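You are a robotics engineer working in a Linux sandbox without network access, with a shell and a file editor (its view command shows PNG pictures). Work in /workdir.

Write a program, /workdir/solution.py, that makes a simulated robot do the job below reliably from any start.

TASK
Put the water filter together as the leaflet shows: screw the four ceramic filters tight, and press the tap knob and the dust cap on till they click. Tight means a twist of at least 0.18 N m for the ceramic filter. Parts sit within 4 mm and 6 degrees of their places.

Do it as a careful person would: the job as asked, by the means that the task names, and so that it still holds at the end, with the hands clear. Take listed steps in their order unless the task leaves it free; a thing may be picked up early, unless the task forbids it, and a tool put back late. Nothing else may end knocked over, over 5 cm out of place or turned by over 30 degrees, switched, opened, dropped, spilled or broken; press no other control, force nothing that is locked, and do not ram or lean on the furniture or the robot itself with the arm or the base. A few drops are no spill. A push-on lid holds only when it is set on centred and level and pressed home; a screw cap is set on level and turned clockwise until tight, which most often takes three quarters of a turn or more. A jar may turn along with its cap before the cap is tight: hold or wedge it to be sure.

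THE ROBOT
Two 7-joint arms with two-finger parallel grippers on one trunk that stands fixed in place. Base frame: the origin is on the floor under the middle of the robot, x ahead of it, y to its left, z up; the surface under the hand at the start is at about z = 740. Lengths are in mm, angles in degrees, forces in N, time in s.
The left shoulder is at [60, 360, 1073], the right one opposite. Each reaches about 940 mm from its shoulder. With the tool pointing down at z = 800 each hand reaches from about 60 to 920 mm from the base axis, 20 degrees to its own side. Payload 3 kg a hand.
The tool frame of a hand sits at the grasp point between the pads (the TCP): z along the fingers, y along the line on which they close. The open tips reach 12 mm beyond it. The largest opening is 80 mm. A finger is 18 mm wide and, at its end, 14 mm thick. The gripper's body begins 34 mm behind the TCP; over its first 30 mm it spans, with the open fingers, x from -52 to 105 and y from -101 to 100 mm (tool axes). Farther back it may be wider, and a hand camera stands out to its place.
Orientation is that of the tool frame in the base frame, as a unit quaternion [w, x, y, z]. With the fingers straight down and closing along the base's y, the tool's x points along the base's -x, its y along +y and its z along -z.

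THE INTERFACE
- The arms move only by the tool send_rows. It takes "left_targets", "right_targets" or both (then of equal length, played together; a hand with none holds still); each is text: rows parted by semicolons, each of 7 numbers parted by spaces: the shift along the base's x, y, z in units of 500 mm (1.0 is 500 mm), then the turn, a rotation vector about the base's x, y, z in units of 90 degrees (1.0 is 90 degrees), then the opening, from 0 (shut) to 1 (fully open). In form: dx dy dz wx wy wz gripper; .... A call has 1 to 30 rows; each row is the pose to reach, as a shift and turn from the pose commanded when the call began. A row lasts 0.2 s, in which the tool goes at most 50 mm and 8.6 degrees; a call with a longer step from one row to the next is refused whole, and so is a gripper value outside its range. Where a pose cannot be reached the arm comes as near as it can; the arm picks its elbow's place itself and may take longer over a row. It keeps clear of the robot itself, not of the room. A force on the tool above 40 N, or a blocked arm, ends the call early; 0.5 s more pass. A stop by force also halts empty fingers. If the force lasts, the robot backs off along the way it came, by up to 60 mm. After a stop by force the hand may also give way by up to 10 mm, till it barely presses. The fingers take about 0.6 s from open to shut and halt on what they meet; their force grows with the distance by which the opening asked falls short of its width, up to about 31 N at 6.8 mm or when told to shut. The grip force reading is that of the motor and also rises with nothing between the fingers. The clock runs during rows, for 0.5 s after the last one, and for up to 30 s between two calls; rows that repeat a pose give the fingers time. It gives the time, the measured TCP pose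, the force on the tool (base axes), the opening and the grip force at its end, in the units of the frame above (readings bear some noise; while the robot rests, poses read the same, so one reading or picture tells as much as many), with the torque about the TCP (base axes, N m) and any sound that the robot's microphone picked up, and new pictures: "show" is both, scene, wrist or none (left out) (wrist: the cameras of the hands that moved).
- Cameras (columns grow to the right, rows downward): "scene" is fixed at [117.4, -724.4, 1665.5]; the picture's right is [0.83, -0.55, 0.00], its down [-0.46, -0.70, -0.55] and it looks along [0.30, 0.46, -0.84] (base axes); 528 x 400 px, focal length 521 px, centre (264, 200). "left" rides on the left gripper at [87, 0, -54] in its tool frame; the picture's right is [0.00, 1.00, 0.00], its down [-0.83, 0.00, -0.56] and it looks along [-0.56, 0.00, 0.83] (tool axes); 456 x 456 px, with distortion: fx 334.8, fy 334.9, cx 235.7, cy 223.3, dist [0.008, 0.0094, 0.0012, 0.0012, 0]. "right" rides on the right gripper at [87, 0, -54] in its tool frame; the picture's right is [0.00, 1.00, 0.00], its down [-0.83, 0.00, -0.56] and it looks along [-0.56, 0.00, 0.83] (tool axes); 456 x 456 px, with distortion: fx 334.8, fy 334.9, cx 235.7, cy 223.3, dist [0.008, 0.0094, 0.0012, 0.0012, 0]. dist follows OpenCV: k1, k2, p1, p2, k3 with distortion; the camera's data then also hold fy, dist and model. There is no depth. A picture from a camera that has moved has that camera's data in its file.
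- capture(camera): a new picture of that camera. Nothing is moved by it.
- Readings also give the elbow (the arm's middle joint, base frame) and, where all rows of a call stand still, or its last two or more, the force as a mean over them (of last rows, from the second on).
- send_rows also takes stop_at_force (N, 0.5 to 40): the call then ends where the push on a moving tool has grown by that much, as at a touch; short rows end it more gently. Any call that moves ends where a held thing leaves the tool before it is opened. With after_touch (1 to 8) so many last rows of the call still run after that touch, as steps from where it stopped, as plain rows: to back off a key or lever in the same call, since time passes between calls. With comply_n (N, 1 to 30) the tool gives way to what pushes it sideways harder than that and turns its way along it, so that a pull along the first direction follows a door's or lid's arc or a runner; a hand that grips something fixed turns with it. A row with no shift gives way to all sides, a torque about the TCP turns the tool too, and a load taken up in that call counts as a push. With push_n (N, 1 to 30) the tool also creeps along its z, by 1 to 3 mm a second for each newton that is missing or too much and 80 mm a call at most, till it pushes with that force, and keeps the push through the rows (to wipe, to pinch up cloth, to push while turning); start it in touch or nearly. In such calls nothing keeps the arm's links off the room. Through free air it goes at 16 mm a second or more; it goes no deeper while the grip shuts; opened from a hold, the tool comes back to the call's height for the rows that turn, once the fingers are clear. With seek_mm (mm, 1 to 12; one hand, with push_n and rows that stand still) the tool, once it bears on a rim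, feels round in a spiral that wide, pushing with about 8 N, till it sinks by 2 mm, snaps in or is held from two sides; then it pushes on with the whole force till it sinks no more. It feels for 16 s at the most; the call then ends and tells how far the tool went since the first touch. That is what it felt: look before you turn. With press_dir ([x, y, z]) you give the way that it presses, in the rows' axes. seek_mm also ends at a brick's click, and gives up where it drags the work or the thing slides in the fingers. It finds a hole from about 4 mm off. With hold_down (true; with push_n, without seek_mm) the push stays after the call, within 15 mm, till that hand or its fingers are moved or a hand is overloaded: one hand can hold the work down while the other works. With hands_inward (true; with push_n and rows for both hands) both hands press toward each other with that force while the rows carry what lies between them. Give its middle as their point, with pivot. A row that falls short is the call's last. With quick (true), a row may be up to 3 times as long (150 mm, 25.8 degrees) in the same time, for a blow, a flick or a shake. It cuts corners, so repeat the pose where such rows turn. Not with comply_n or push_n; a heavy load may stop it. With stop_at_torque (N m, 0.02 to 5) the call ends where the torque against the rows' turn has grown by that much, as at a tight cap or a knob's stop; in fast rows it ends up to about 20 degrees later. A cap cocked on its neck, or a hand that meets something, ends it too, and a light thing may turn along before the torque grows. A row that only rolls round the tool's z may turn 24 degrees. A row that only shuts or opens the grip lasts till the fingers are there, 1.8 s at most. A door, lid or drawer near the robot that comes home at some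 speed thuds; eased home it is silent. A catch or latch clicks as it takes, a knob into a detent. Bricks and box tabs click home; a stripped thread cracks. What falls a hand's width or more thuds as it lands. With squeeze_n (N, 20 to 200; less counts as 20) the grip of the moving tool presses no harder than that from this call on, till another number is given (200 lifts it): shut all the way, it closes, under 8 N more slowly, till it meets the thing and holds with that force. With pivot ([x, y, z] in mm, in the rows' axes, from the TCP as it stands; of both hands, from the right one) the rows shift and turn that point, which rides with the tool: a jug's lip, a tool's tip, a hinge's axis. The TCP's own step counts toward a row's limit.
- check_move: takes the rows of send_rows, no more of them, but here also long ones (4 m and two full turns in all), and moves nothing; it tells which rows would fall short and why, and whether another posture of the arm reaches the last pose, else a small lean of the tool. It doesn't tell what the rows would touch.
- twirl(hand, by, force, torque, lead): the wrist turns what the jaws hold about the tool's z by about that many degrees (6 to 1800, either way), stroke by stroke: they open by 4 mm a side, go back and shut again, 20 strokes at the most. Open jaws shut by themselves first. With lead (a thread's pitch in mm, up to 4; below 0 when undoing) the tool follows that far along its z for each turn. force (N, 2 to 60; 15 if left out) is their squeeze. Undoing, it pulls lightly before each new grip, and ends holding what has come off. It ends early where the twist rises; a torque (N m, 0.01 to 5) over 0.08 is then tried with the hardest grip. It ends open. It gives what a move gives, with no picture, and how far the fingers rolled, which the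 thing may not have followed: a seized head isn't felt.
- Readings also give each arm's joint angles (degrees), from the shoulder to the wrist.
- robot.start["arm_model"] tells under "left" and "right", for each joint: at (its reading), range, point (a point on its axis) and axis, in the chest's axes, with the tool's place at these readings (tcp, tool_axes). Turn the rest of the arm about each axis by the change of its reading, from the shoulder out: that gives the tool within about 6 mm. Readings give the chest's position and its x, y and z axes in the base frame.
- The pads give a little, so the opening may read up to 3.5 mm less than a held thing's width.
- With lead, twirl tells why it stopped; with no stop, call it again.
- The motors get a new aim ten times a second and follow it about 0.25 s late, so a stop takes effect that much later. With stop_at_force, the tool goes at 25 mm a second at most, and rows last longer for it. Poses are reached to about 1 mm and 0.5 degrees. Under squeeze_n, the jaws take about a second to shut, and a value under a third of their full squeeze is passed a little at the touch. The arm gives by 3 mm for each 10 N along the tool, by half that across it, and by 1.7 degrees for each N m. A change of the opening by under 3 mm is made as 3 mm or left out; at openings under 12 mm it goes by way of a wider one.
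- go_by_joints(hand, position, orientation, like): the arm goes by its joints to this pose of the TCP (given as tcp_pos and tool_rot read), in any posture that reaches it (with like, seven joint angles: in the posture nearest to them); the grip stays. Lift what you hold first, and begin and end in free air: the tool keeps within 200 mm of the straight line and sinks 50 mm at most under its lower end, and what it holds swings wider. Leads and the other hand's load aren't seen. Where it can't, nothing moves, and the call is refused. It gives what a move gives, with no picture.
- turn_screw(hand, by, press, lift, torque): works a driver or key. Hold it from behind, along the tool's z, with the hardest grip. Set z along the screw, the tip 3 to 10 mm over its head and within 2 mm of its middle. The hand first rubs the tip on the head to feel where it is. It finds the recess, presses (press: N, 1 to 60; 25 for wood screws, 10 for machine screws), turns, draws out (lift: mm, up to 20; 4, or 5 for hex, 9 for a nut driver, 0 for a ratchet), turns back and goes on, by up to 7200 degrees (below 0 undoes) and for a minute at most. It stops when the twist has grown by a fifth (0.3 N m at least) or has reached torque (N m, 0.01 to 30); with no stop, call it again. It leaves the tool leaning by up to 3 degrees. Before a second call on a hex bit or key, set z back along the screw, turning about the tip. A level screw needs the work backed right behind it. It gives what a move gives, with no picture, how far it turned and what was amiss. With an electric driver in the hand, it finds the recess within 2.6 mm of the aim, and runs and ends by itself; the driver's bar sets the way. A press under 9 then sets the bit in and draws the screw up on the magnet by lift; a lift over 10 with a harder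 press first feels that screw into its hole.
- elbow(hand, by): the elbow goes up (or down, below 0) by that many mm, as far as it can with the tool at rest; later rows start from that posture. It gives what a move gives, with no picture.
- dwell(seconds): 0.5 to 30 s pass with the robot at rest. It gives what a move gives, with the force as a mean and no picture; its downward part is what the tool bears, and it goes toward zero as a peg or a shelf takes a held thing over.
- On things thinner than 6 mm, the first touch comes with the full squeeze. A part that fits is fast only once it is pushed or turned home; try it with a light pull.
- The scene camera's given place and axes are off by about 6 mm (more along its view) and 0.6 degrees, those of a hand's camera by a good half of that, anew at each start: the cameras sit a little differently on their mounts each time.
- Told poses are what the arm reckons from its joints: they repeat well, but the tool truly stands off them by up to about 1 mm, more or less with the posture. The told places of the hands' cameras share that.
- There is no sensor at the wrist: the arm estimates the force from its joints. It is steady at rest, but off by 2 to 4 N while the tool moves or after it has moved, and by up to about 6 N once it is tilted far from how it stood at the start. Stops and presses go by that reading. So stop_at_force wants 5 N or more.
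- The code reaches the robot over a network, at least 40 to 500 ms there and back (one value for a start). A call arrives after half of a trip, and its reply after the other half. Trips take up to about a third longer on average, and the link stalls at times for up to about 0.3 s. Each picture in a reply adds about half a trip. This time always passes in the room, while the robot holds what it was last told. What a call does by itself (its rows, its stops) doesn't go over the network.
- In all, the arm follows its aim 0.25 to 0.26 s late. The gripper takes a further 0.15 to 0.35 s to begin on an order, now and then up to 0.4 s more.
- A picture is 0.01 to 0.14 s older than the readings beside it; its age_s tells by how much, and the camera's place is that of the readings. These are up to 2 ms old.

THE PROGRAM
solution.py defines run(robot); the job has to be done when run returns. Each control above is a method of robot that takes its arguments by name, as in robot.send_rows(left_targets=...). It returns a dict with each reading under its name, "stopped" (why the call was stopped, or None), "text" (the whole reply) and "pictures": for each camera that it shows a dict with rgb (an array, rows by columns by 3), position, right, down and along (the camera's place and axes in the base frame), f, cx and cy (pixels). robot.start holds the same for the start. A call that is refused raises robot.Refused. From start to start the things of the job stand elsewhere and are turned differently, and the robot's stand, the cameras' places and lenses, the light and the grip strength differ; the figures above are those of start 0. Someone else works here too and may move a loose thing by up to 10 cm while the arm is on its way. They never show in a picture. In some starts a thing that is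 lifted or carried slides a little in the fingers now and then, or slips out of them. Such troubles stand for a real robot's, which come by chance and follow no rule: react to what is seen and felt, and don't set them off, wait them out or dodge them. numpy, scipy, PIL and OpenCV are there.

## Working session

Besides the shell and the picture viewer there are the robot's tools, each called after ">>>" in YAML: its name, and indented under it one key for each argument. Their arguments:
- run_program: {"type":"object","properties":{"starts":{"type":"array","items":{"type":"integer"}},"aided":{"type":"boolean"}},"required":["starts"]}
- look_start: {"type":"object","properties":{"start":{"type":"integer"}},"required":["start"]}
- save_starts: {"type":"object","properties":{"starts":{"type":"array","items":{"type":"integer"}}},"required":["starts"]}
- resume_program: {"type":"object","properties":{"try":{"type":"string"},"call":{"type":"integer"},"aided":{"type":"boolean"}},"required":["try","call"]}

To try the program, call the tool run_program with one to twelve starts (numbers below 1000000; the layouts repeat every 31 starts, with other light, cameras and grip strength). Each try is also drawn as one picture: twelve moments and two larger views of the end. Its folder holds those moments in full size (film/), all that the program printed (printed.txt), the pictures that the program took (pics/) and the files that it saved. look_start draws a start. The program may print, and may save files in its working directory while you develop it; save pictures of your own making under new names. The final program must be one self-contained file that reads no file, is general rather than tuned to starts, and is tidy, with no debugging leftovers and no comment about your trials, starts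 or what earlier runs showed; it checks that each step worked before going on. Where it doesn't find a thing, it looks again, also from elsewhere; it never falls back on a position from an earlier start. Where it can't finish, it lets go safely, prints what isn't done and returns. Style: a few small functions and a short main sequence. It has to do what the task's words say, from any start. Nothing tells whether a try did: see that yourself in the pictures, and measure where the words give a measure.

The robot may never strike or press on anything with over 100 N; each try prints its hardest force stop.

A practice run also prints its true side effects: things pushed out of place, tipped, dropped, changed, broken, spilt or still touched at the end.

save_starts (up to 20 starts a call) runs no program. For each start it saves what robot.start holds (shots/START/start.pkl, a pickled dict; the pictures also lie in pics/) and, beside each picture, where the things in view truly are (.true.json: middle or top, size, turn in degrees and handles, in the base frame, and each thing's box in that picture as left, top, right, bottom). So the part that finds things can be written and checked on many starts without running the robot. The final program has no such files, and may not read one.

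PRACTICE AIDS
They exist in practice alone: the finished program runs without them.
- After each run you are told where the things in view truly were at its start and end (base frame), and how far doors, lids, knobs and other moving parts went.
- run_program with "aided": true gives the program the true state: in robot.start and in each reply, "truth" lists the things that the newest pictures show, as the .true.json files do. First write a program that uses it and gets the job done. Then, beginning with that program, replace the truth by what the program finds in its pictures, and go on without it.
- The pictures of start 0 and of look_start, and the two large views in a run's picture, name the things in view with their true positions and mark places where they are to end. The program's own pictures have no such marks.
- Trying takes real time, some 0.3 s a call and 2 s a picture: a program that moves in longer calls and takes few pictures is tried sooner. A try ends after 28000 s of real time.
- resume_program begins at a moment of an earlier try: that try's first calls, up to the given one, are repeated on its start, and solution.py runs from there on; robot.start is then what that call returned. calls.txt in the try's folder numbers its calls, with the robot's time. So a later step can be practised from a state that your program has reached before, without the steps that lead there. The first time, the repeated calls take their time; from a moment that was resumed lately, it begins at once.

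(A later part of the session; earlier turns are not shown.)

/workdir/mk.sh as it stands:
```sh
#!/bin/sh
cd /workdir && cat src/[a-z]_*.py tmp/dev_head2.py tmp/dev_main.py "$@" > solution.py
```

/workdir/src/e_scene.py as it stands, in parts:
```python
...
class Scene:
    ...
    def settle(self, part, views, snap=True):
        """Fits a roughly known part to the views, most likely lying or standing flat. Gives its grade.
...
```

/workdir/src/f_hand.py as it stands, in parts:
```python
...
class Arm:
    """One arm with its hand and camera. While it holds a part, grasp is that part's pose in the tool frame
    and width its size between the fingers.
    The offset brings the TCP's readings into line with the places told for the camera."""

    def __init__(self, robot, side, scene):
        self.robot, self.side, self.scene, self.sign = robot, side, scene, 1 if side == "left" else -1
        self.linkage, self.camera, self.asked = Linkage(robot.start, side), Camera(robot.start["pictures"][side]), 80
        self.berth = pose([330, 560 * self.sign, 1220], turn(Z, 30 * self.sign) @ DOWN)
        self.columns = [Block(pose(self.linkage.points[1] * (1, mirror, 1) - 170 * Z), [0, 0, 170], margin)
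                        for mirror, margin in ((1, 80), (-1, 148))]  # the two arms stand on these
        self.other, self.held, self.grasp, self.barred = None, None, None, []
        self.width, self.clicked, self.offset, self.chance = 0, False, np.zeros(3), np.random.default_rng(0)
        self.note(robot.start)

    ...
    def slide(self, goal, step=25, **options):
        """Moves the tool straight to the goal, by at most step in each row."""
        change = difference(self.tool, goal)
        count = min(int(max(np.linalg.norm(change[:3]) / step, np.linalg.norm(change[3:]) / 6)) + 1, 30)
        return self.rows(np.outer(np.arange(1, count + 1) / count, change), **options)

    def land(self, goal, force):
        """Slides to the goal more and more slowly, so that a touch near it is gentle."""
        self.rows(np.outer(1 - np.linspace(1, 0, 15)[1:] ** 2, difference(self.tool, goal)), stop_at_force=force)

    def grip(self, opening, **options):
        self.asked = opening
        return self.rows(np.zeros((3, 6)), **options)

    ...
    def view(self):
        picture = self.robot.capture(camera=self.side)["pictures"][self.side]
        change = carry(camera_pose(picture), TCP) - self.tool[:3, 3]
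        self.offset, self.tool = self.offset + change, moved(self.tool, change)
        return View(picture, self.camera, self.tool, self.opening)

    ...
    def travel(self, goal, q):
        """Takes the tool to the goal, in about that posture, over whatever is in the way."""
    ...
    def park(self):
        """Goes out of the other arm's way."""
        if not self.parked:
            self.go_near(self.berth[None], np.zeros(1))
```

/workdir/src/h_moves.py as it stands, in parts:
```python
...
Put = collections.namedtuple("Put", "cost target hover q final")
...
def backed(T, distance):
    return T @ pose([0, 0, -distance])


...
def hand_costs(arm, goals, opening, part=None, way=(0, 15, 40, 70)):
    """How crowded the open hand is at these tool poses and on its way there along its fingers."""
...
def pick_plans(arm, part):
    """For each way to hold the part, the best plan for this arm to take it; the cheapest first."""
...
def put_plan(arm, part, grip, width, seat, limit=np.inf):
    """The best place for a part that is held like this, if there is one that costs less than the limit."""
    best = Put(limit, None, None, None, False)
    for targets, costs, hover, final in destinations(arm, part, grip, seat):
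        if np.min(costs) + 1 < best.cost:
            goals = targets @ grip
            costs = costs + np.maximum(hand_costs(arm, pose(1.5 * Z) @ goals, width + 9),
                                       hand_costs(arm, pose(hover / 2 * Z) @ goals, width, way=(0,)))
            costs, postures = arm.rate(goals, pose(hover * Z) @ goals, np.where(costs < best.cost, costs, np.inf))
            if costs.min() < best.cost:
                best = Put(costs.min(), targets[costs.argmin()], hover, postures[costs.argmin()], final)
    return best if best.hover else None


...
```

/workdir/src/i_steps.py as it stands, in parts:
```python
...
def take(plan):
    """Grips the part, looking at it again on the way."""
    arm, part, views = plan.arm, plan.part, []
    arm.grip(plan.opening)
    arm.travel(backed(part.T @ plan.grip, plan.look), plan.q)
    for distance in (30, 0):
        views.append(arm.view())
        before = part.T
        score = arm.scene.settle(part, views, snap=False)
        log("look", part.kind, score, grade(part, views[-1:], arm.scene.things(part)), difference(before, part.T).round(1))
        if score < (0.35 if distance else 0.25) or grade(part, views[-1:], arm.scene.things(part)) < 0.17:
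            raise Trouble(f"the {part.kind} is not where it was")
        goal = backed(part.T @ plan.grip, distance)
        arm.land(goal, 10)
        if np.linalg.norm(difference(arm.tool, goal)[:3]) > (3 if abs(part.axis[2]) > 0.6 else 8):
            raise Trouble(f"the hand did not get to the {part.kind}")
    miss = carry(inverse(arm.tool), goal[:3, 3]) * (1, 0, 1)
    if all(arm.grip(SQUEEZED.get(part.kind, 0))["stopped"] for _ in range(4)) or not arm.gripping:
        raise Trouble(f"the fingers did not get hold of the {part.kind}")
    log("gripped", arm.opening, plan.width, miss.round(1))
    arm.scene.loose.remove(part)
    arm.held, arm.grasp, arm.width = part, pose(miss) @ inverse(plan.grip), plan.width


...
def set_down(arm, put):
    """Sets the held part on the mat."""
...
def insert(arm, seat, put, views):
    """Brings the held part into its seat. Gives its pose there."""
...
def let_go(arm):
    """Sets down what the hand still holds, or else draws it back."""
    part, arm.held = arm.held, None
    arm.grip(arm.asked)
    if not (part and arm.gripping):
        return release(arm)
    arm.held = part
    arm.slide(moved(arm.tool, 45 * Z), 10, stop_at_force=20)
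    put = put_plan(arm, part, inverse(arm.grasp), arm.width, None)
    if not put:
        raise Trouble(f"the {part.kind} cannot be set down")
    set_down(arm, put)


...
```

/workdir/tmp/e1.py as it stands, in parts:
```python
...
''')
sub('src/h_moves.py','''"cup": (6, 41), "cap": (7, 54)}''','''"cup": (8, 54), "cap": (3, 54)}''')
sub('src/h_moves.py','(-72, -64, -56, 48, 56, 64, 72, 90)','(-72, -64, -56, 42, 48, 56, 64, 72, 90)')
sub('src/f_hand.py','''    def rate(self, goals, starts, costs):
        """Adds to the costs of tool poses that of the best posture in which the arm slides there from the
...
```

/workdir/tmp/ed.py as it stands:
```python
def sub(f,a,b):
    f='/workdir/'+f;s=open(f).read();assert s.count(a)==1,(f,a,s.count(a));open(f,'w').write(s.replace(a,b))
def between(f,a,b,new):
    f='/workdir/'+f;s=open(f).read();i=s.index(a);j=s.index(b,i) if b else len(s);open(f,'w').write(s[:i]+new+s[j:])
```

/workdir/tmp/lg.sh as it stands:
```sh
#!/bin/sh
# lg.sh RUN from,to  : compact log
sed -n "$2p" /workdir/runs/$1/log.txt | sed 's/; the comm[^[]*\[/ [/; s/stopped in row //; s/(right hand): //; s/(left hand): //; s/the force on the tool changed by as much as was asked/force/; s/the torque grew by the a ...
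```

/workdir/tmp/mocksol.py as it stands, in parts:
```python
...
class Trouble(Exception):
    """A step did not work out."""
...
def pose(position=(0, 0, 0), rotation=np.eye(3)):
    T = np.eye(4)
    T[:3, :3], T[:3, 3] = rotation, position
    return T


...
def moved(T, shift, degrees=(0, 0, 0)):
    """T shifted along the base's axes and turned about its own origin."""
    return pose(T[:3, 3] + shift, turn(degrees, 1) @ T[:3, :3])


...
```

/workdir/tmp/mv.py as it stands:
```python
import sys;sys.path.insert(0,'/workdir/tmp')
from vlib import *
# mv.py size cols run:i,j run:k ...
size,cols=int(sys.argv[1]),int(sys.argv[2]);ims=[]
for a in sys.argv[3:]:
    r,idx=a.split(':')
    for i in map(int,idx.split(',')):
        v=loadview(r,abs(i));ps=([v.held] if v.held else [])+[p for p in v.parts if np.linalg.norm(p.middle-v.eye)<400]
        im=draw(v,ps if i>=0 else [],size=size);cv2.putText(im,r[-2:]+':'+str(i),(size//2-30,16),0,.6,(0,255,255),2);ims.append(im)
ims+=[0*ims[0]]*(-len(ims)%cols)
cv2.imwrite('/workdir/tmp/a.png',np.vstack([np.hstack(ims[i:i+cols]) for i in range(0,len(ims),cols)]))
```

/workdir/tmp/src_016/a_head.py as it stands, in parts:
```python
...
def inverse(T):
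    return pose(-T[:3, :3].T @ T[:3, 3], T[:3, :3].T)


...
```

>>> run_program:
  starts: [200,202,214,239,241,221]
  aided: true

```text
start 200: the program ran to its end; ended at 1667 s after 840 calls; force stops 0; side effects: none; picture: runs/037_start200/film.png
truly, at the start (base frame, mm): steel filter tank middle [472.0, 70.0, 819.0], turned -90.0 degrees; black cartridge middle [257.0, -333.0, 789.0], turned -74.0 degrees; beige cartridge middle [327.0, 49.0, 789.0], turned 120.0 degrees; blue filter plate middle [609.0, 261.0, 769.0], turned -81.0 degrees; red rubber washer middle [409.0, -78.0, 753.0], turned 101.0 degrees; red rubber washer middle [319.0, -413.0, 744.0], turned -172.0 degrees; red rubber washer middle [555.0, -103.0, 753.0], turned -35.0 degrees; red rubber washer middle [268.0, -255.0, 753.0], turned -28.0 degrees; clear upper tank middle [534.0, 550.0, 796.0], turned 28.0 degrees; blue filter lid middle [342.0, 360.0, 762.0], turned -90.0 degrees; white filler cup middle [463.0, 208.0, 762.0], turned 58.0 degrees; yellow felt plug middle [475.0, 323.0, 766.0], turned -10.0 degrees; red tap knob middle [535.0, -40.0, 762.0], turned -121.0 degrees; ceramic filter middle [391.0, 183.0, 767.0], turned 93.0 degrees; ceramic filter middle [463.0, -343.0, 767.0], turned -5.0 degrees; ceramic filter middle [527.0, -359.0, 767.0], turned -151.0 degrees
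truly, at the end (base frame, mm): steel filter tank middle [471.0, 76.0, 819.0], turned -93.0 degrees; blue filter plate middle [489.0, 74.0, 902.0], turned -93.0 degrees; red rubber washer middle [516.0, 43.0, 897.0], turned -144.0 degrees; red rubber washer middle [521.0, 102.0, 897.0], turned -25.0 degrees; red rubber washer middle [457.0, 46.0, 897.0], turned -1.0 degrees; clear upper tank middle [489.0, 74.0, 942.0], turned -20.0 degrees; blue filter lid middle [489.0, 74.0, 997.0], turned -138.0 degrees; white filler cup middle [489.0, 75.0, 1010.0], turned 42.0 degrees; yellow felt plug middle [490.0, 75.0, 1018.0], turned -41.0 degrees; red tap knob middle [391.0, 79.0, 831.0], turned 117.0 degrees; ceramic filter middle [517.0, 43.0, 941.0], turned -106.0 degrees; ceramic filter middle [520.0, 103.0, 941.0], turned -156.0 degrees; ceramic filter middle [460.0, 106.0, 941.0], turned -129.0 degrees; ceramic filter middle [457.0, 46.0, 941.0], turned -112.0 degrees; black dust cap middle [489.0, 75.0, 1034.0], turned 95.0 degrees; green painted board middle [431.0, 71.0, 744.0], turned -90.0 degrees
The water filter is put together.

start 202: the program ran to its end; ended at 1759 s after 819 calls; force stops 0; side effects: none; picture: runs/037_start202/film.png
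truly, at the start (base frame, mm): steel filter tank middle [522.0, 20.0, 819.0], turned -90.0 degrees; black cartridge middle [317.0, 42.0, 789.0], turned -55.0 degrees; beige cartridge middle [305.0, -195.0, 789.0], turned 161.0 degrees; blue filter plate middle [583.0, 192.0, 769.0], turned 2.0 degrees; red rubber washer middle [532.0, -161.0, 753.0], turned 86.0 degrees; red rubber washer middle [315.0, -365.0, 753.0], turned 162.0 degrees; red rubber washer middle [325.0, -65.0, 753.0], turned -16.0 degrees; red rubber washer middle [423.0, -178.0, 753.0], turned 123.0 degrees; clear upper tank middle [505.0, 492.0, 797.0], turned -177.0 degrees; blue filter lid middle [392.0, 310.0, 762.0], turned -90.0 degrees; white filler cup middle [411.0, 184.0, 762.0], turned -157.0 degrees; yellow felt plug middle [334.0, 508.0, 757.0], turned -39.0 degrees; red tap knob middle [355.0, -476.0, 753.0], turned 109.0 degrees; ceramic filter middle [388.0, -298.0, 768.0], turned -5.0 degrees; ceramic filter middle [538.0, -250.0, 768.0], turned -13.0 degrees; ceramic filter middle [489.0, -493.0, 759.0], turned -146.0 degrees
truly, at the end (base frame, mm): steel filter tank middle [525.0, 20.0, 819.0], turned -93.0 degrees; blue filter plate middle [543.0, 20.0, 902.0], turned -3.0 degrees; red rubber washer middle [571.0, -12.0, 897.0], turned -115.0 degrees; red rubber washer middle [511.0, -8.0, 897.0], turned -66.0 degrees; red rubber washer middle [575.0, 48.0, 897.0], turned 136.0 degrees; clear upper tank middle [543.0, 20.0, 942.0], turned 76.0 degrees; blue filter lid middle [543.0, 19.0, 997.0], turned -123.0 degrees; white filler cup middle [542.0, 19.0, 1010.0], turned -174.0 degrees; yellow felt plug middle [542.0, 19.0, 1018.0], turned 121.0 degrees; red tap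 knob middle [445.0, 25.0, 831.0], turned 145.0 degrees; ceramic filter middle [575.0, 48.0, 941.0], turned -94.0 degrees; ceramic filter middle [515.0, 51.0, 941.0], turned -168.0 degrees; ceramic filter middle [572.0, -11.0, 941.0], turned 109.0 degrees; ceramic filter middle [512.0, -9.0, 941.0], turned -132.0 degrees; black dust cap middle [542.0, 19.0, 1034.0], turned -152.0 degrees; green painted board middle [480.0, 20.0, 744.0], turned -90.0 degrees
Trouble: the filter is not where it was
Trouble: the fingers did not get hold of the plug
The water filter is put together.

start 214: the program ran to its end; ended at 1713 s after 832 calls; force stops 1, the hardest at 40 N; side effects: none; picture: runs/037_start214/film.png
truly, at the start (base frame, mm): steel filter tank middle [572.0, 120.0, 819.0], turned -90.0 degrees; black cartridge middle [565.0, -320.0, 789.0], turned -109.0 degrees; beige cartridge middle [467.0, -274.0, 789.0], turned -1.0 degrees; blue filter plate middle [740.0, 297.0, 767.0], turned 94.0 degrees; red rubber washer middle [529.0, 0.0, 753.0], turned -10.0 degrees; red rubber washer middle [576.0, -397.0, 744.0], turned -96.0 degrees; red rubber washer middle [459.0, -419.0, 744.0], turned 148.0 degrees; red rubber washer middle [621.0, -86.0, 753.0], turned -13.0 degrees; clear upper tank middle [701.0, 532.0, 796.0], turned 172.0 degrees; blue filter lid middle [442.0, 410.0, 762.0], turned -90.0 degrees; white filler cup middle [363.0, 103.0, 762.0], turned 105.0 degrees; yellow felt plug middle [492.0, 621.0, 757.0], turned -163.0 degrees; red tap knob middle [435.0, 95.0, 762.0], turned 58.0 degrees; ceramic filter middle [399.0, 175.0, 767.0], turned -29.0 degrees; ceramic filter middle [397.0, -245.0, 767.0], turned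 62.0 degrees; ceramic filter middle [686.0, -42.0, 767.0], turned 158.0 degrees
truly, at the end (base frame, mm): steel filter tank middle [575.0, 123.0, 819.0], turned -91.0 degrees; blue filter plate middle [594.0, 123.0, 902.0], turned 89.0 degrees; red rubber washer middle [624.0, 92.0, 897.0], turned -9.0 degrees; red rubber washer middle [564.0, 153.0, 897.0], turned -23.0 degrees; red rubber washer middle [563.0, 94.0, 897.0], turned 0.0 degrees; clear upper tank middle [594.0, 124.0, 942.0], turned 112.0 degrees; blue filter lid middle [594.0, 124.0, 997.0], turned -92.0 degrees; white filler cup middle [594.0, 123.0, 1010.0], turned 119.0 degrees; yellow felt plug middle [594.0, 123.0, 1018.0], turned 136.0 degrees; red tap knob middle [495.0, 125.0, 831.0], turned 133.0 degrees; ceramic filter middle [564.0, 94.0, 941.0], turned 26.0 degrees; ceramic filter middle [625.0, 153.0, 941.0], turned 45.0 degrees; ceramic filter middle [624.0, 93.0, 941.0], turned 70.0 degrees; ceramic filter middle [565.0, 154.0, 941.0], turned 52.0 degrees; black dust cap middle [594.0, 123.0, 1034.0], turned 148.0 degrees; green painted board middle [531.0, 121.0, 744.0], turned -90.0 degrees
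Trouble: the washer does not sit as it should
Trouble: the lid slipped
The water filter is put together.

start 239: the program ran to its end; ended at 692 s after 328 calls; force stops 0; side effects: wf seal is still touched; picture: runs/037_start239/film.png
truly, at the start (base frame, mm): steel filter tank middle [523.0, -30.0, 819.0], turned -90.0 degrees; black cartridge middle [475.0, -238.0, 789.0], turned -93.0 degrees; beige cartridge middle [359.0, -43.0, 789.0], turned 123.0 degrees; blue filter plate middle [635.0, 152.0, 769.0], turned 79.0 degrees; red rubber washer middle [537.0, -467.0, 753.0], turned 156.0 degrees; red rubber washer middle [541.0, -520.0, 744.0], turned -86.0 degrees; red rubber washer middle [382.0, -468.0, 753.0], turned 0.0 degrees; red rubber washer middle [584.0, -139.0, 753.0], turned -137.0 degrees; clear upper tank middle [660.0, 363.0, 797.0], turned 148.0 degrees; blue filter lid middle [392.0, 260.0, 762.0], turned -90.0 degrees; white filler cup middle [421.0, 123.0, 762.0], turned -3.0 degrees; yellow felt plug middle [519.0, 509.0, 757.0], turned 33.0 degrees; red tap knob middle [510.0, -180.0, 762.0], turned -9.0 degrees; ceramic filter middle [687.0, -100.0, 760.0], turned -78.0 degrees; ceramic filter middle [321.0, -108.0, 767.0], turned 116.0 degrees; ceramic filter middle [477.0, -610.0, 759.0], turned -83.0 degrees
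truly, at the end (base frame, mm): steel filter tank middle [523.0, -30.0, 819.0], turned -90.0 degrees; blue filter plate middle [540.0, -28.0, 902.0], turned 1.0 degrees; red rubber washer middle [510.0, -58.0, 897.0], turned -158.0 degrees; red rubber washer middle [570.0, 2.0, 897.0], turned 2.0 degrees; red rubber washer middle [509.0, 2.0, 897.0], turned 120.0 degrees; red rubber washer middle [584.0, -139.0, 1158.0], turned -139.0 degrees; clear upper tank middle [660.0, 363.0, 797.0], turned 148.0 degrees; blue filter lid middle [392.0, 260.0, 762.0], turned -90.0 degrees; white filler cup middle [421.0, 123.0, 762.0], turned -3.0 degrees; yellow felt plug middle [519.0, 509.0, 757.0], turned 33.0 degrees; red tap knob middle [442.0, -30.0, 831.0], turned 161.0 degrees; ceramic filter middle [687.0, -100.0, 760.0], turned -77.0 degrees; ceramic filter middle [321.0, -108.0, 767.0], turned 116.0 degrees; ceramic filter middle [477.0, -610.0, 759.0], turned -83.0 degrees; ceramic filter middle [334.0, -243.0, 768.0], turned 154.0 degrees; black dust cap middle [319.0, -484.0, 759.0], turned 156.0 degrees
Trouble: there is no place for the washer as it is held
Trouble: the washer cannot be set down
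Trouble: the washer cannot be set down
Trouble: the washer cannot be set down
Trouble: the washer cannot be set down
Trouble: the washer cannot be set down
Trouble: the washer cannot be set down
Trouble: the washer cannot be set down
Not done: the step 'mount' kept failing; washer not mounted; filter not mounted; filter not mounted; filter not mounted; filter not mounted; clear not mounted; lid not mounted; cup not mounted; plug not mounted; cap not mounted; the washer cannot be set down

start 241: the program ran to its end; ended at 2033 s after 893 calls; force stops 1, the hardest at 40 N; side effects: none; picture: runs/037_start241/film.png
truly, at the start (base frame, mm): steel filter tank middle [468.0, 126.0, 819.0], turned -90.0 degrees; black cartridge middle [386.0, -23.0, 789.0], turned -62.0 degrees; beige cartridge middle [308.0, -35.0, 789.0], turned -151.0 degrees; blue filter plate middle [608.0, 321.0, 769.0], turned -10.0 degrees; red rubber washer middle [585.0, -372.0, 744.0], turned 41.0 degrees; red rubber washer middle [275.0, 24.0, 753.0], turned 176.0 degrees; clear upper tank middle [559.0, 548.0, 797.0], turned -40.0 degrees; blue filter lid middle [336.0, 415.0, 762.0], turned -90.0 degrees; white filler cup middle [301.0, 289.0, 762.0], turned 13.0 degrees; yellow felt plug middle [314.0, 622.0, 756.0], turned -5.0 degrees; red tap knob middle [254.0, -190.0, 762.0], turned -93.0 degrees; ceramic filter middle [404.0, -298.0, 767.0], turned -13.0 degrees; ceramic filter middle [318.0, -135.0, 767.0], turned 140.0 degrees; ceramic filter middle [359.0, -236.0, 767.0], turned 103.0 degrees; ceramic filter middle [457.0, -93.0, 767.0], turned 170.0 degrees; black dust cap middle [281.0, -327.0, 759.0], turned -88.0 degrees
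truly, at the end (base frame, mm): steel filter tank middle [468.0, 129.0, 819.0], turned -95.0 degrees; blue filter plate middle [487.0, 127.0, 902.0], turned -95.0 degrees; red rubber washer middle [519.0, 154.0, 897.0], turned 140.0 degrees; red rubber washer middle [454.0, 100.0, 897.0], turned 141.0 degrees; red rubber washer middle [514.0, 95.0, 897.0], turned 31.0 degrees; clear upper tank middle [488.0, 127.0, 942.0], turned -75.0 degrees; blue filter lid middle [487.0, 127.0, 997.0], turned -142.0 degrees; white filler cup middle [486.0, 127.0, 1010.0], turned 22.0 degrees; red tap knob middle [388.0, 136.0, 831.0], turned -169.0 degrees; ceramic filter middle [519.0, 154.0, 941.0], turned -119.0 degrees; ceramic filter middle [455.0, 99.0, 941.0], turned -114.0 degrees; ceramic filter middle [460.0, 159.0, 941.0], turned -126.0 degrees; ceramic filter middle [514.0, 94.0, 941.0], turned -103.0 degrees; black dust cap middle [486.0, 127.0, 1034.0], turned -32.0 degrees; green painted board middle [426.0, 126.0, 744.0], turned -90.0 degrees
Trouble: the fingers did not get hold of the washer
Trouble: the fingers did not get hold of the washer
The water filter is put together.

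start 221: the program ran to its end; ended at 1712 s after 814 calls; force stops 0; side effects: none; picture: runs/037_start221/film.png
truly, at the start (base frame, mm): steel filter tank middle [472.0, 20.0, 819.0], turned -90.0 degrees; black cartridge middle [512.0, -505.0, 760.0], turned -180.0 degrees; beige cartridge middle [273.0, -323.0, 789.0], turned 63.0 degrees; blue filter plate middle [602.0, 252.0, 769.0], turned 129.0 degrees; red rubber washer middle [480.0, -177.0, 753.0], turned 16.0 degrees; red rubber washer middle [282.0, -513.0, 744.0], turned 69.0 degrees; red rubber washer middle [369.0, -100.0, 753.0], turned 1.0 degrees; red rubber washer middle [412.0, -413.0, 753.0], turned -44.0 degrees; clear upper tank middle [433.0, 502.0, 796.0], turned -107.0 degrees; blue filter lid middle [342.0, 310.0, 762.0], turned -90.0 degrees; white filler cup middle [252.0, 179.0, 762.0], turned -2.0 degrees; red tap knob middle [573.0, -140.0, 762.0], turned 56.0 degrees; ceramic filter middle [511.0, -101.0, 768.0], turned 8.0 degrees; ceramic filter middle [253.0, -116.0, 767.0], turned 11.0 degrees; ceramic filter middle [418.0, -229.0, 768.0], turned 30.0 degrees; ceramic filter middle [579.0, -352.0, 768.0], turned -5.0 degrees
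truly, at the end (base frame, mm): steel filter tank middle [474.0, 23.0, 819.0], turned -91.0 degrees; blue filter plate middle [494.0, 23.0, 902.0], turned 90.0 degrees; red rubber washer middle [524.0, -8.0, 897.0], turned 40.0 degrees; red rubber washer middle [463.0, -8.0, 897.0], turned 2.0 degrees; red rubber washer middle [523.0, 53.0, 897.0], turned 17.0 degrees; clear upper tank middle [493.0, 22.0, 942.0], turned 164.0 degrees; blue filter lid middle [493.0, 22.0, 997.0], turned -120.0 degrees; white filler cup middle [492.0, 22.0, 1010.0], turned -77.0 degrees; yellow felt plug middle [492.0, 22.0, 1018.0], turned 146.0 degrees; red tap knob middle [394.0, 24.0, 831.0], turned 175.0 degrees; ceramic filter middle [464.0, -7.0, 941.0], turned -137.0 degrees; ceramic filter middle [524.0, -7.0, 941.0], turned -113.0 degrees; ceramic filter middle [464.0, 53.0, 941.0], turned -82.0 degrees; ceramic filter middle [524.0, 53.0, 941.0], turned -96.0 degrees; black dust cap middle [492.0, 22.0, 1034.0], turned -67.0 degrees; green painted board middle [431.0, 21.0, 744.0], turned -90.0 degrees
The water filter is put together.
```

```bash
cd /workdir; r=037_start239; n=$(grep -n "TROUBLE" runs/$r/log.txt | head -1 | cut -d: -f1); ./tmp/lg.sh $r $((n-7)),$((n+1)) 170; export OMP_NUM_THREADS=1; k=$(ls runs/$r/v*.pkl | wc -l); python tmp/mv.py 400 3 $r:$((k-2)),$((k-1)),-$((k-1)); r=037_start214; n=$(grep -n "TROUBLE" runs/$r/log.txt | head -1 | cut -d: -f1); ./tmp/lg.sh $r $((n-8)),$((n+1)) 170;  r=037_start241; for n in $(grep -n "TROUBLE" runs/$r/log.txt | cut -d: -f1); do ./tmp/lg.sh $r $((n-4)),$((n)) 170; done
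```

```text
 217 == ('washer', 'plate', (30, -30, 11)) wall 812 call 295
 219 plan washer [ 584. -139.  753.] 8.61 7.61 right 12.0 [-20.  26.  38. 131. -15.  22. -45.]
v81 220 look washer 0.87 0.87 [-0.1 -1.  -0.4  0.  -0.   0. ]
v82 220 look washer 0.88 0.87 [ 0.   0.7 -0.9  0.  -0.  -0. ]
 220 gripped 28.1 29.8 [0.6 0.  1.6]
v83 221 grasp washer 0.65 [-0.8  0.4 -2.4 -3.7 -0.4  0.8] opening 28.1
 221      truth-est [-0.8 -0.2  1.1] tilt 4 4
 221 TROUBLE there is no place for the washer as it is held
 221 TROUBLE the washer cannot be set down
 173 turn [ 0.   0.  -0.1 -0.  -0.  -0. ]
v61 173 grasp washer 0.8 [ 0. -0. -0. -0.  0. -0.] opening 27.7
 173      truth-est [-0.2  0.9  0.6] tilt 0 0
 175 base plate 0.66 [-0.  -0.1  0.1  0.  -0.   0.1]
 175 turn [ 0.   0.1  0.1 -0.   0.  -0. ]
 175 down [ 0.4  0.3 -0.2 -0.2  0.   0.1] 1.0
 175   call 213 {} | 1 the force on the tool passed its limit at 40 N (the readings are [] [-1.3, 1.4, 0.4] [562.4 149.8 904.9]
v62v63 175 inspect washer 0.84 [-3.3  1.5 -0.   0.  -0.  -0. ]
 175 TROUBLE the washer does not sit as it should
v64v65v66v67 184 base plate 0.64 [-2.7  1.9 -0.6 -0.   0.   0.4]
 156 plan washer [ 587. -372.  744.] 3.18 2.04 right 0.0 [  2.  19.  -3. 132.   2.  29.  -7.]
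v50 158 look washer 0.85 0.85 [-1.4  0.  -0.3  0.  -0.  -0. ]
v51 159 look washer 0.88 0.88 [ 0.3  0.2 -0.8  0.  -0.  -0. ]
 159   call 170 {} | 2 the held thing left the tool [] [1.3, 1.3, 1.6] [ 585.9 -371.5  752.3]
 159 TROUBLE the fingers did not get hold of the washer
v77 203 look washer 0.79 0.79 [-1.1  0.4 -0.2 -0.  -0.  -0. ]
v78 203 look washer 0.83 0.76 [-0.  -0.  -0.7  0.   0.   0. ]
 203   call 271 {'force': 10} | 13 the force on the tool passed its limit at 40 N (the readings ar [] [2.3, 1.1, 1.0] [ 400.1 -354.2  752.9]
 203   call 272 {} | 3 the held thing left the tool [] [1.5, 1.0, 0.7] [ 400.  -354.1  752.9]
 203 TROUBLE the fingers did not get hold of the washer
```

View /workdir/tmp/a.png

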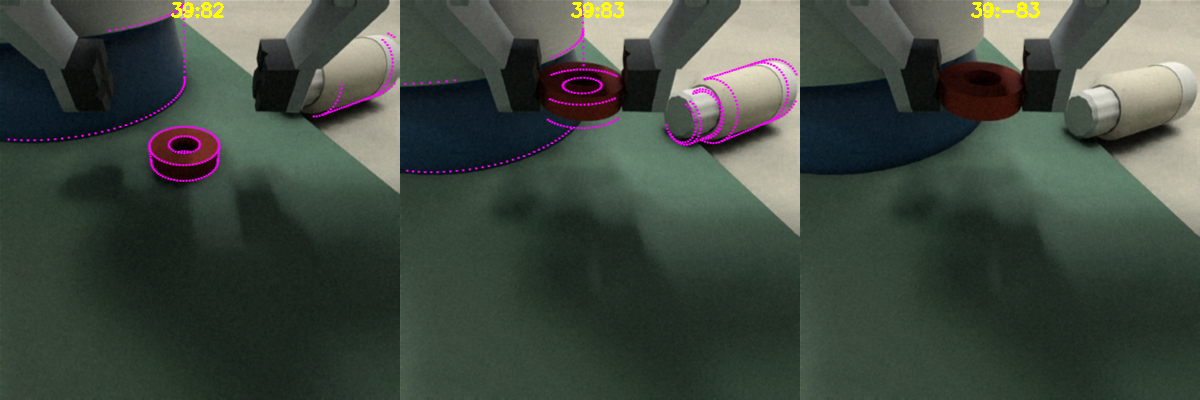

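```bash
cd /workdir; python - <<'E'
import sys;sys.path.insert(0,'tmp')
from ed import *
sub('src/h_moves.py','''            costs = costs + np.maximum(hand_costs(arm, pose(1.5 * Z) @ goals, width + 9),
                                       hand_costs(arm, pose(hover / 2 * Z) @ goals, width, way=(0,)))
''','''            room = hand_costs(arm, pose(1.5 * Z) @ goals, width + 9)
            if part is arm.held:  # the fingers may reach below it, and then let go of it a little higher
                room = np.minimum(room, hand_costs(arm, pose(4.5 * Z) @ goals, width + 9) + 5)
            costs = costs + np.maximum(room, hand_costs(arm, pose(hover / 2 * Z) @ goals, width, way=(0,)))
''')
sub('src/i_steps.py','''    arm.held, arm.grasp, arm.width = part, pose(miss) @ inverse(plan.grip), plan.width
''','''    arm.held, arm.grasp, arm.width, arm.source = part, pose(miss) @ inverse(plan.grip), plan.width, (arm.tool, arm.q)
''')
sub('src/i_steps.py','''    put = put_plan(arm, part, inverse(arm.grasp), arm.width, None)
    if not put:
        raise Trouble(f"the {part.kind} cannot be set down")
    set_down(arm, put)
''','''    tool, q = arm.source
    set_down(arm, put_plan(arm, part, inverse(arm.grasp), arm.width, None) or Put(0, tool @ arm.grasp, 45, q, False))
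''')
sub('src/i_steps.py','"""Sets down what the hand still holds, or else draws it back."""','"""Sets down what the hand still holds, if need be where it came from, or else draws the hand back."""')
sub('src/f_hand.py','''grasp is that part's pose in the tool frame
    and width its size between the fingers.
    The offset''','''grasp is that part's pose in the tool frame,
    width its size between the fingers and source the pose and posture in which it was taken.
    The offset''')
sub('src/f_hand.py','self.other, self.held, self.grasp, self.barred = None, None, None, []','self.other, self.held, self.grasp, self.source, self.barred = None, None, None, None, []')
E
grep -n "== ('washer" runs/037_start241/log.txt | head -2; cat > tmp/griptest.py <<'E'

def mount(arms,seat):
    scene=arms[0].scene
    part=min([p for p in scene.loose if p.kind=='washer'],key=lambda p:np.linalg.norm(p.middle-(587,-372,744)))
    plan=pick_plans(arms[0],part)[0];arm=plan.arm;arm.other.park()
    arm.grip(plan.opening);arm.travel(backed(part.T@plan.grip,plan.look),plan.q);views=[arm.view()]
    scene.settle(part,views,snap=False);arm.land(backed(part.T@plan.grip,30),10);views.append(arm.view());scene.settle(part,views,snap=False)
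    print('washer z',part.T[2,3],'offset',arm.offset)
    goal=part.T@plan.grip
    for dz in (3,2,1,0,2,1,0):
        for ask in (26.8,26.8,26):
            arm.grip(plan.opening);r=arm.land(moved(goal,dz*Z),10);out=[]
            for k in range(2):
                r=arm.grip(ask);out+=[arm.opening,r['right_grip_force'],(r['stopped'] or '')[-40:]]
            print(dz,ask,'z %.1f'%arm.tool[2,3],*out)
            arm.grip(plan.opening);arm.slide(backed(goal,10))
    raise SystemExit
E
./mk.sh tmp/griptest.py; ls runs/037_start241/state_* | tr '\n' ' '
```

```text
82: 155 == ('washer', 'plate', (30, 30, 11)) wall 534 call 162
90: 166 == ('washer', 'plate', (30, 30, 11)) wall 576 call 184
runs/037_start241/state_111.pkl runs/037_start241/state_133.pkl runs/037_start241/state_162.pkl runs/037_start241/state_184.pkl runs/037_start241/state_209.pkl runs/037_start241/state_235.pkl runs/037_start241/state_262.pkl runs/037_start241/state_286.pkl runs/037_start241/state_313.pkl runs/037_start241/state_403.pkl runs/037_start241/state_493.pkl runs/037_start241/state_52.pkl runs/037_start241/state_582.pkl runs/037_start241/state_712.pkl runs/037_start241/state_740.pkl runs/037_start241/state_769.pkl runs/037_start241/state_796.pkl runs/037_start241/state_84.pkl runs/037_start241/state_843.pkl runs/037_start241/state_867.pkl 
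```

```bash
cd /workdir; echo /workdir/runs/037_start241/state_162.pkl > tmp/resume.txt; sed -i 's/raise SystemExit/raise KeyError/' tmp/griptest.py; ./mk.sh tmp/griptest.py
```

```text
(no output)
```

>>> resume_program:
  try: "037_start241"
  call: 162
  aided: true

```text
start 241: the program crashed; ended at 622 s after 132 calls; force stops 0; side effects: none; picture: runs/038_start241/film.png
truly, at the start (base frame, mm): steel filter tank middle [468.0, 126.0, 819.0], turned -90.0 degrees; black cartridge middle [386.0, -23.0, 789.0], turned -62.0 degrees; beige cartridge middle [308.0, -35.0, 789.0], turned -151.0 degrees; blue filter plate middle [608.0, 321.0, 769.0], turned -10.0 degrees; red rubber washer middle [585.0, -372.0, 744.0], turned 41.0 degrees; red rubber washer middle [275.0, 24.0, 753.0], turned 176.0 degrees; clear upper tank middle [559.0, 548.0, 797.0], turned -40.0 degrees; blue filter lid middle [336.0, 415.0, 762.0], turned -90.0 degrees; white filler cup middle [301.0, 289.0, 762.0], turned 13.0 degrees; yellow felt plug middle [314.0, 622.0, 756.0], turned -5.0 degrees; red tap knob middle [254.0, -190.0, 762.0], turned -93.0 degrees; ceramic filter middle [404.0, -298.0, 767.0], turned -13.0 degrees; ceramic filter middle [318.0, -135.0, 767.0], turned 140.0 degrees; ceramic filter middle [359.0, -236.0, 767.0], turned 103.0 degrees; ceramic filter middle [457.0, -93.0, 767.0], turned 170.0 degrees; black dust cap middle [281.0, -327.0, 759.0], turned -88.0 degrees
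truly, at the end (base frame, mm): steel filter tank middle [468.0, 126.0, 819.0], turned -90.0 degrees; blue filter plate middle [486.0, 124.0, 902.0], turned -90.0 degrees; red rubber washer middle [584.0, -372.0, 744.0], turned 41.0 degrees; red rubber washer middle [484.0, -338.0, 751.0], turned -121.0 degrees; red rubber washer middle [275.0, 24.0, 753.0], turned 176.0 degrees; clear upper tank middle [560.0, 548.0, 797.0], turned -40.0 degrees; blue filter lid middle [336.0, 415.0, 762.0], turned -90.0 degrees; white filler cup middle [301.0, 289.0, 762.0], turned 13.0 degrees; yellow felt plug middle [314.0, 622.0, 756.0], turned -5.0 degrees; red tap knob middle [388.0, 126.0, 831.0], turned -164.0 degrees; ceramic filter middle [406.0, -299.0, 768.0], turned -13.0 degrees; ceramic filter middle [320.0, -137.0, 768.0], turned 140.0 degrees; ceramic filter middle [359.0, -234.0, 768.0], turned 103.0 degrees; ceramic filter middle [458.0, -94.0, 768.0], turned 170.0 degrees; black dust cap middle [281.0, -327.0, 759.0], turned -88.0 degrees; filter leaflet middle [760.0, -212.0, 873.0], turned -96.0 degrees
washer z 738.4935437724648 offset [ 0.8845365   0.03458493 -0.73969816]
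3 26.8 z 754.5 26.1 29.4 e commanded pose is now the measured one 27.5 4.1 
3 26.8 z 754.7 27.7 3.5  27.7 3.7 
3 26 z 755.0 27.4 5.4  27.4 5.6 
2 26.8 z 753.7 26.2 0.1 e commanded pose is now the measured one 27.5 4.0 
2 26.8 z 753.6 27.7 3.8  27.7 4.0 
2 26 z 753.9 27.4 6.1  27.4 6.1 
1 26.8 z 752.1 27.5 4.0  27.5 4.0 
1 26.8 z 752.5 27.7 3.9  27.7 3.9 
1 26 z 753.1 27.4 5.5  27.4 5.6 
0 26.8 z 751.7 27.5 4.4  27.5 4.4 
0 26.8 z 751.9 27.7 3.8  27.7 3.5 
0 26 z 751.7 27.4 5.2  27.4 5.4 
2 26.8 z 753.9 27.7 4.6  27.7 5.1 
2 26.8 z 752.7 27.8 3.8  27.8 3.4 
2 26 z 754.1 27.4 5.8  27.4 6.1 
1 26.8 z 752.0 27.5 4.2  27.5 4.2 
1 26.8 z 752.9 27.7 3.7  27.7 4.0 
1 26 z 752.9 27.4 5.5  27.4 5.7 
0 26.8 z 751.5 27.5 4.2  27.5 3.6 
0 26.8 z 751.5 27.7 3.6  27.7 3.8 
0 26 z 752.2 27.4 5.4  27.4 5.8 
Traceback (most recent call last):
  File "solution.py", line 1776, in run
    hook(robot);_run(robot);log('end',CALLS[0])
                ~~~~^^^^^^^
  File "solution.py", line 1695, in run
    persist(arms, mount, seat)
    ~~~~~~~^^^^^^^^^^^^^^^^^^^
  File "solution.py", line 1665, in persist
    return step(arms, *arguments)
  File "solution.py", line 1793, in mount
    raise KeyError
KeyError
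```

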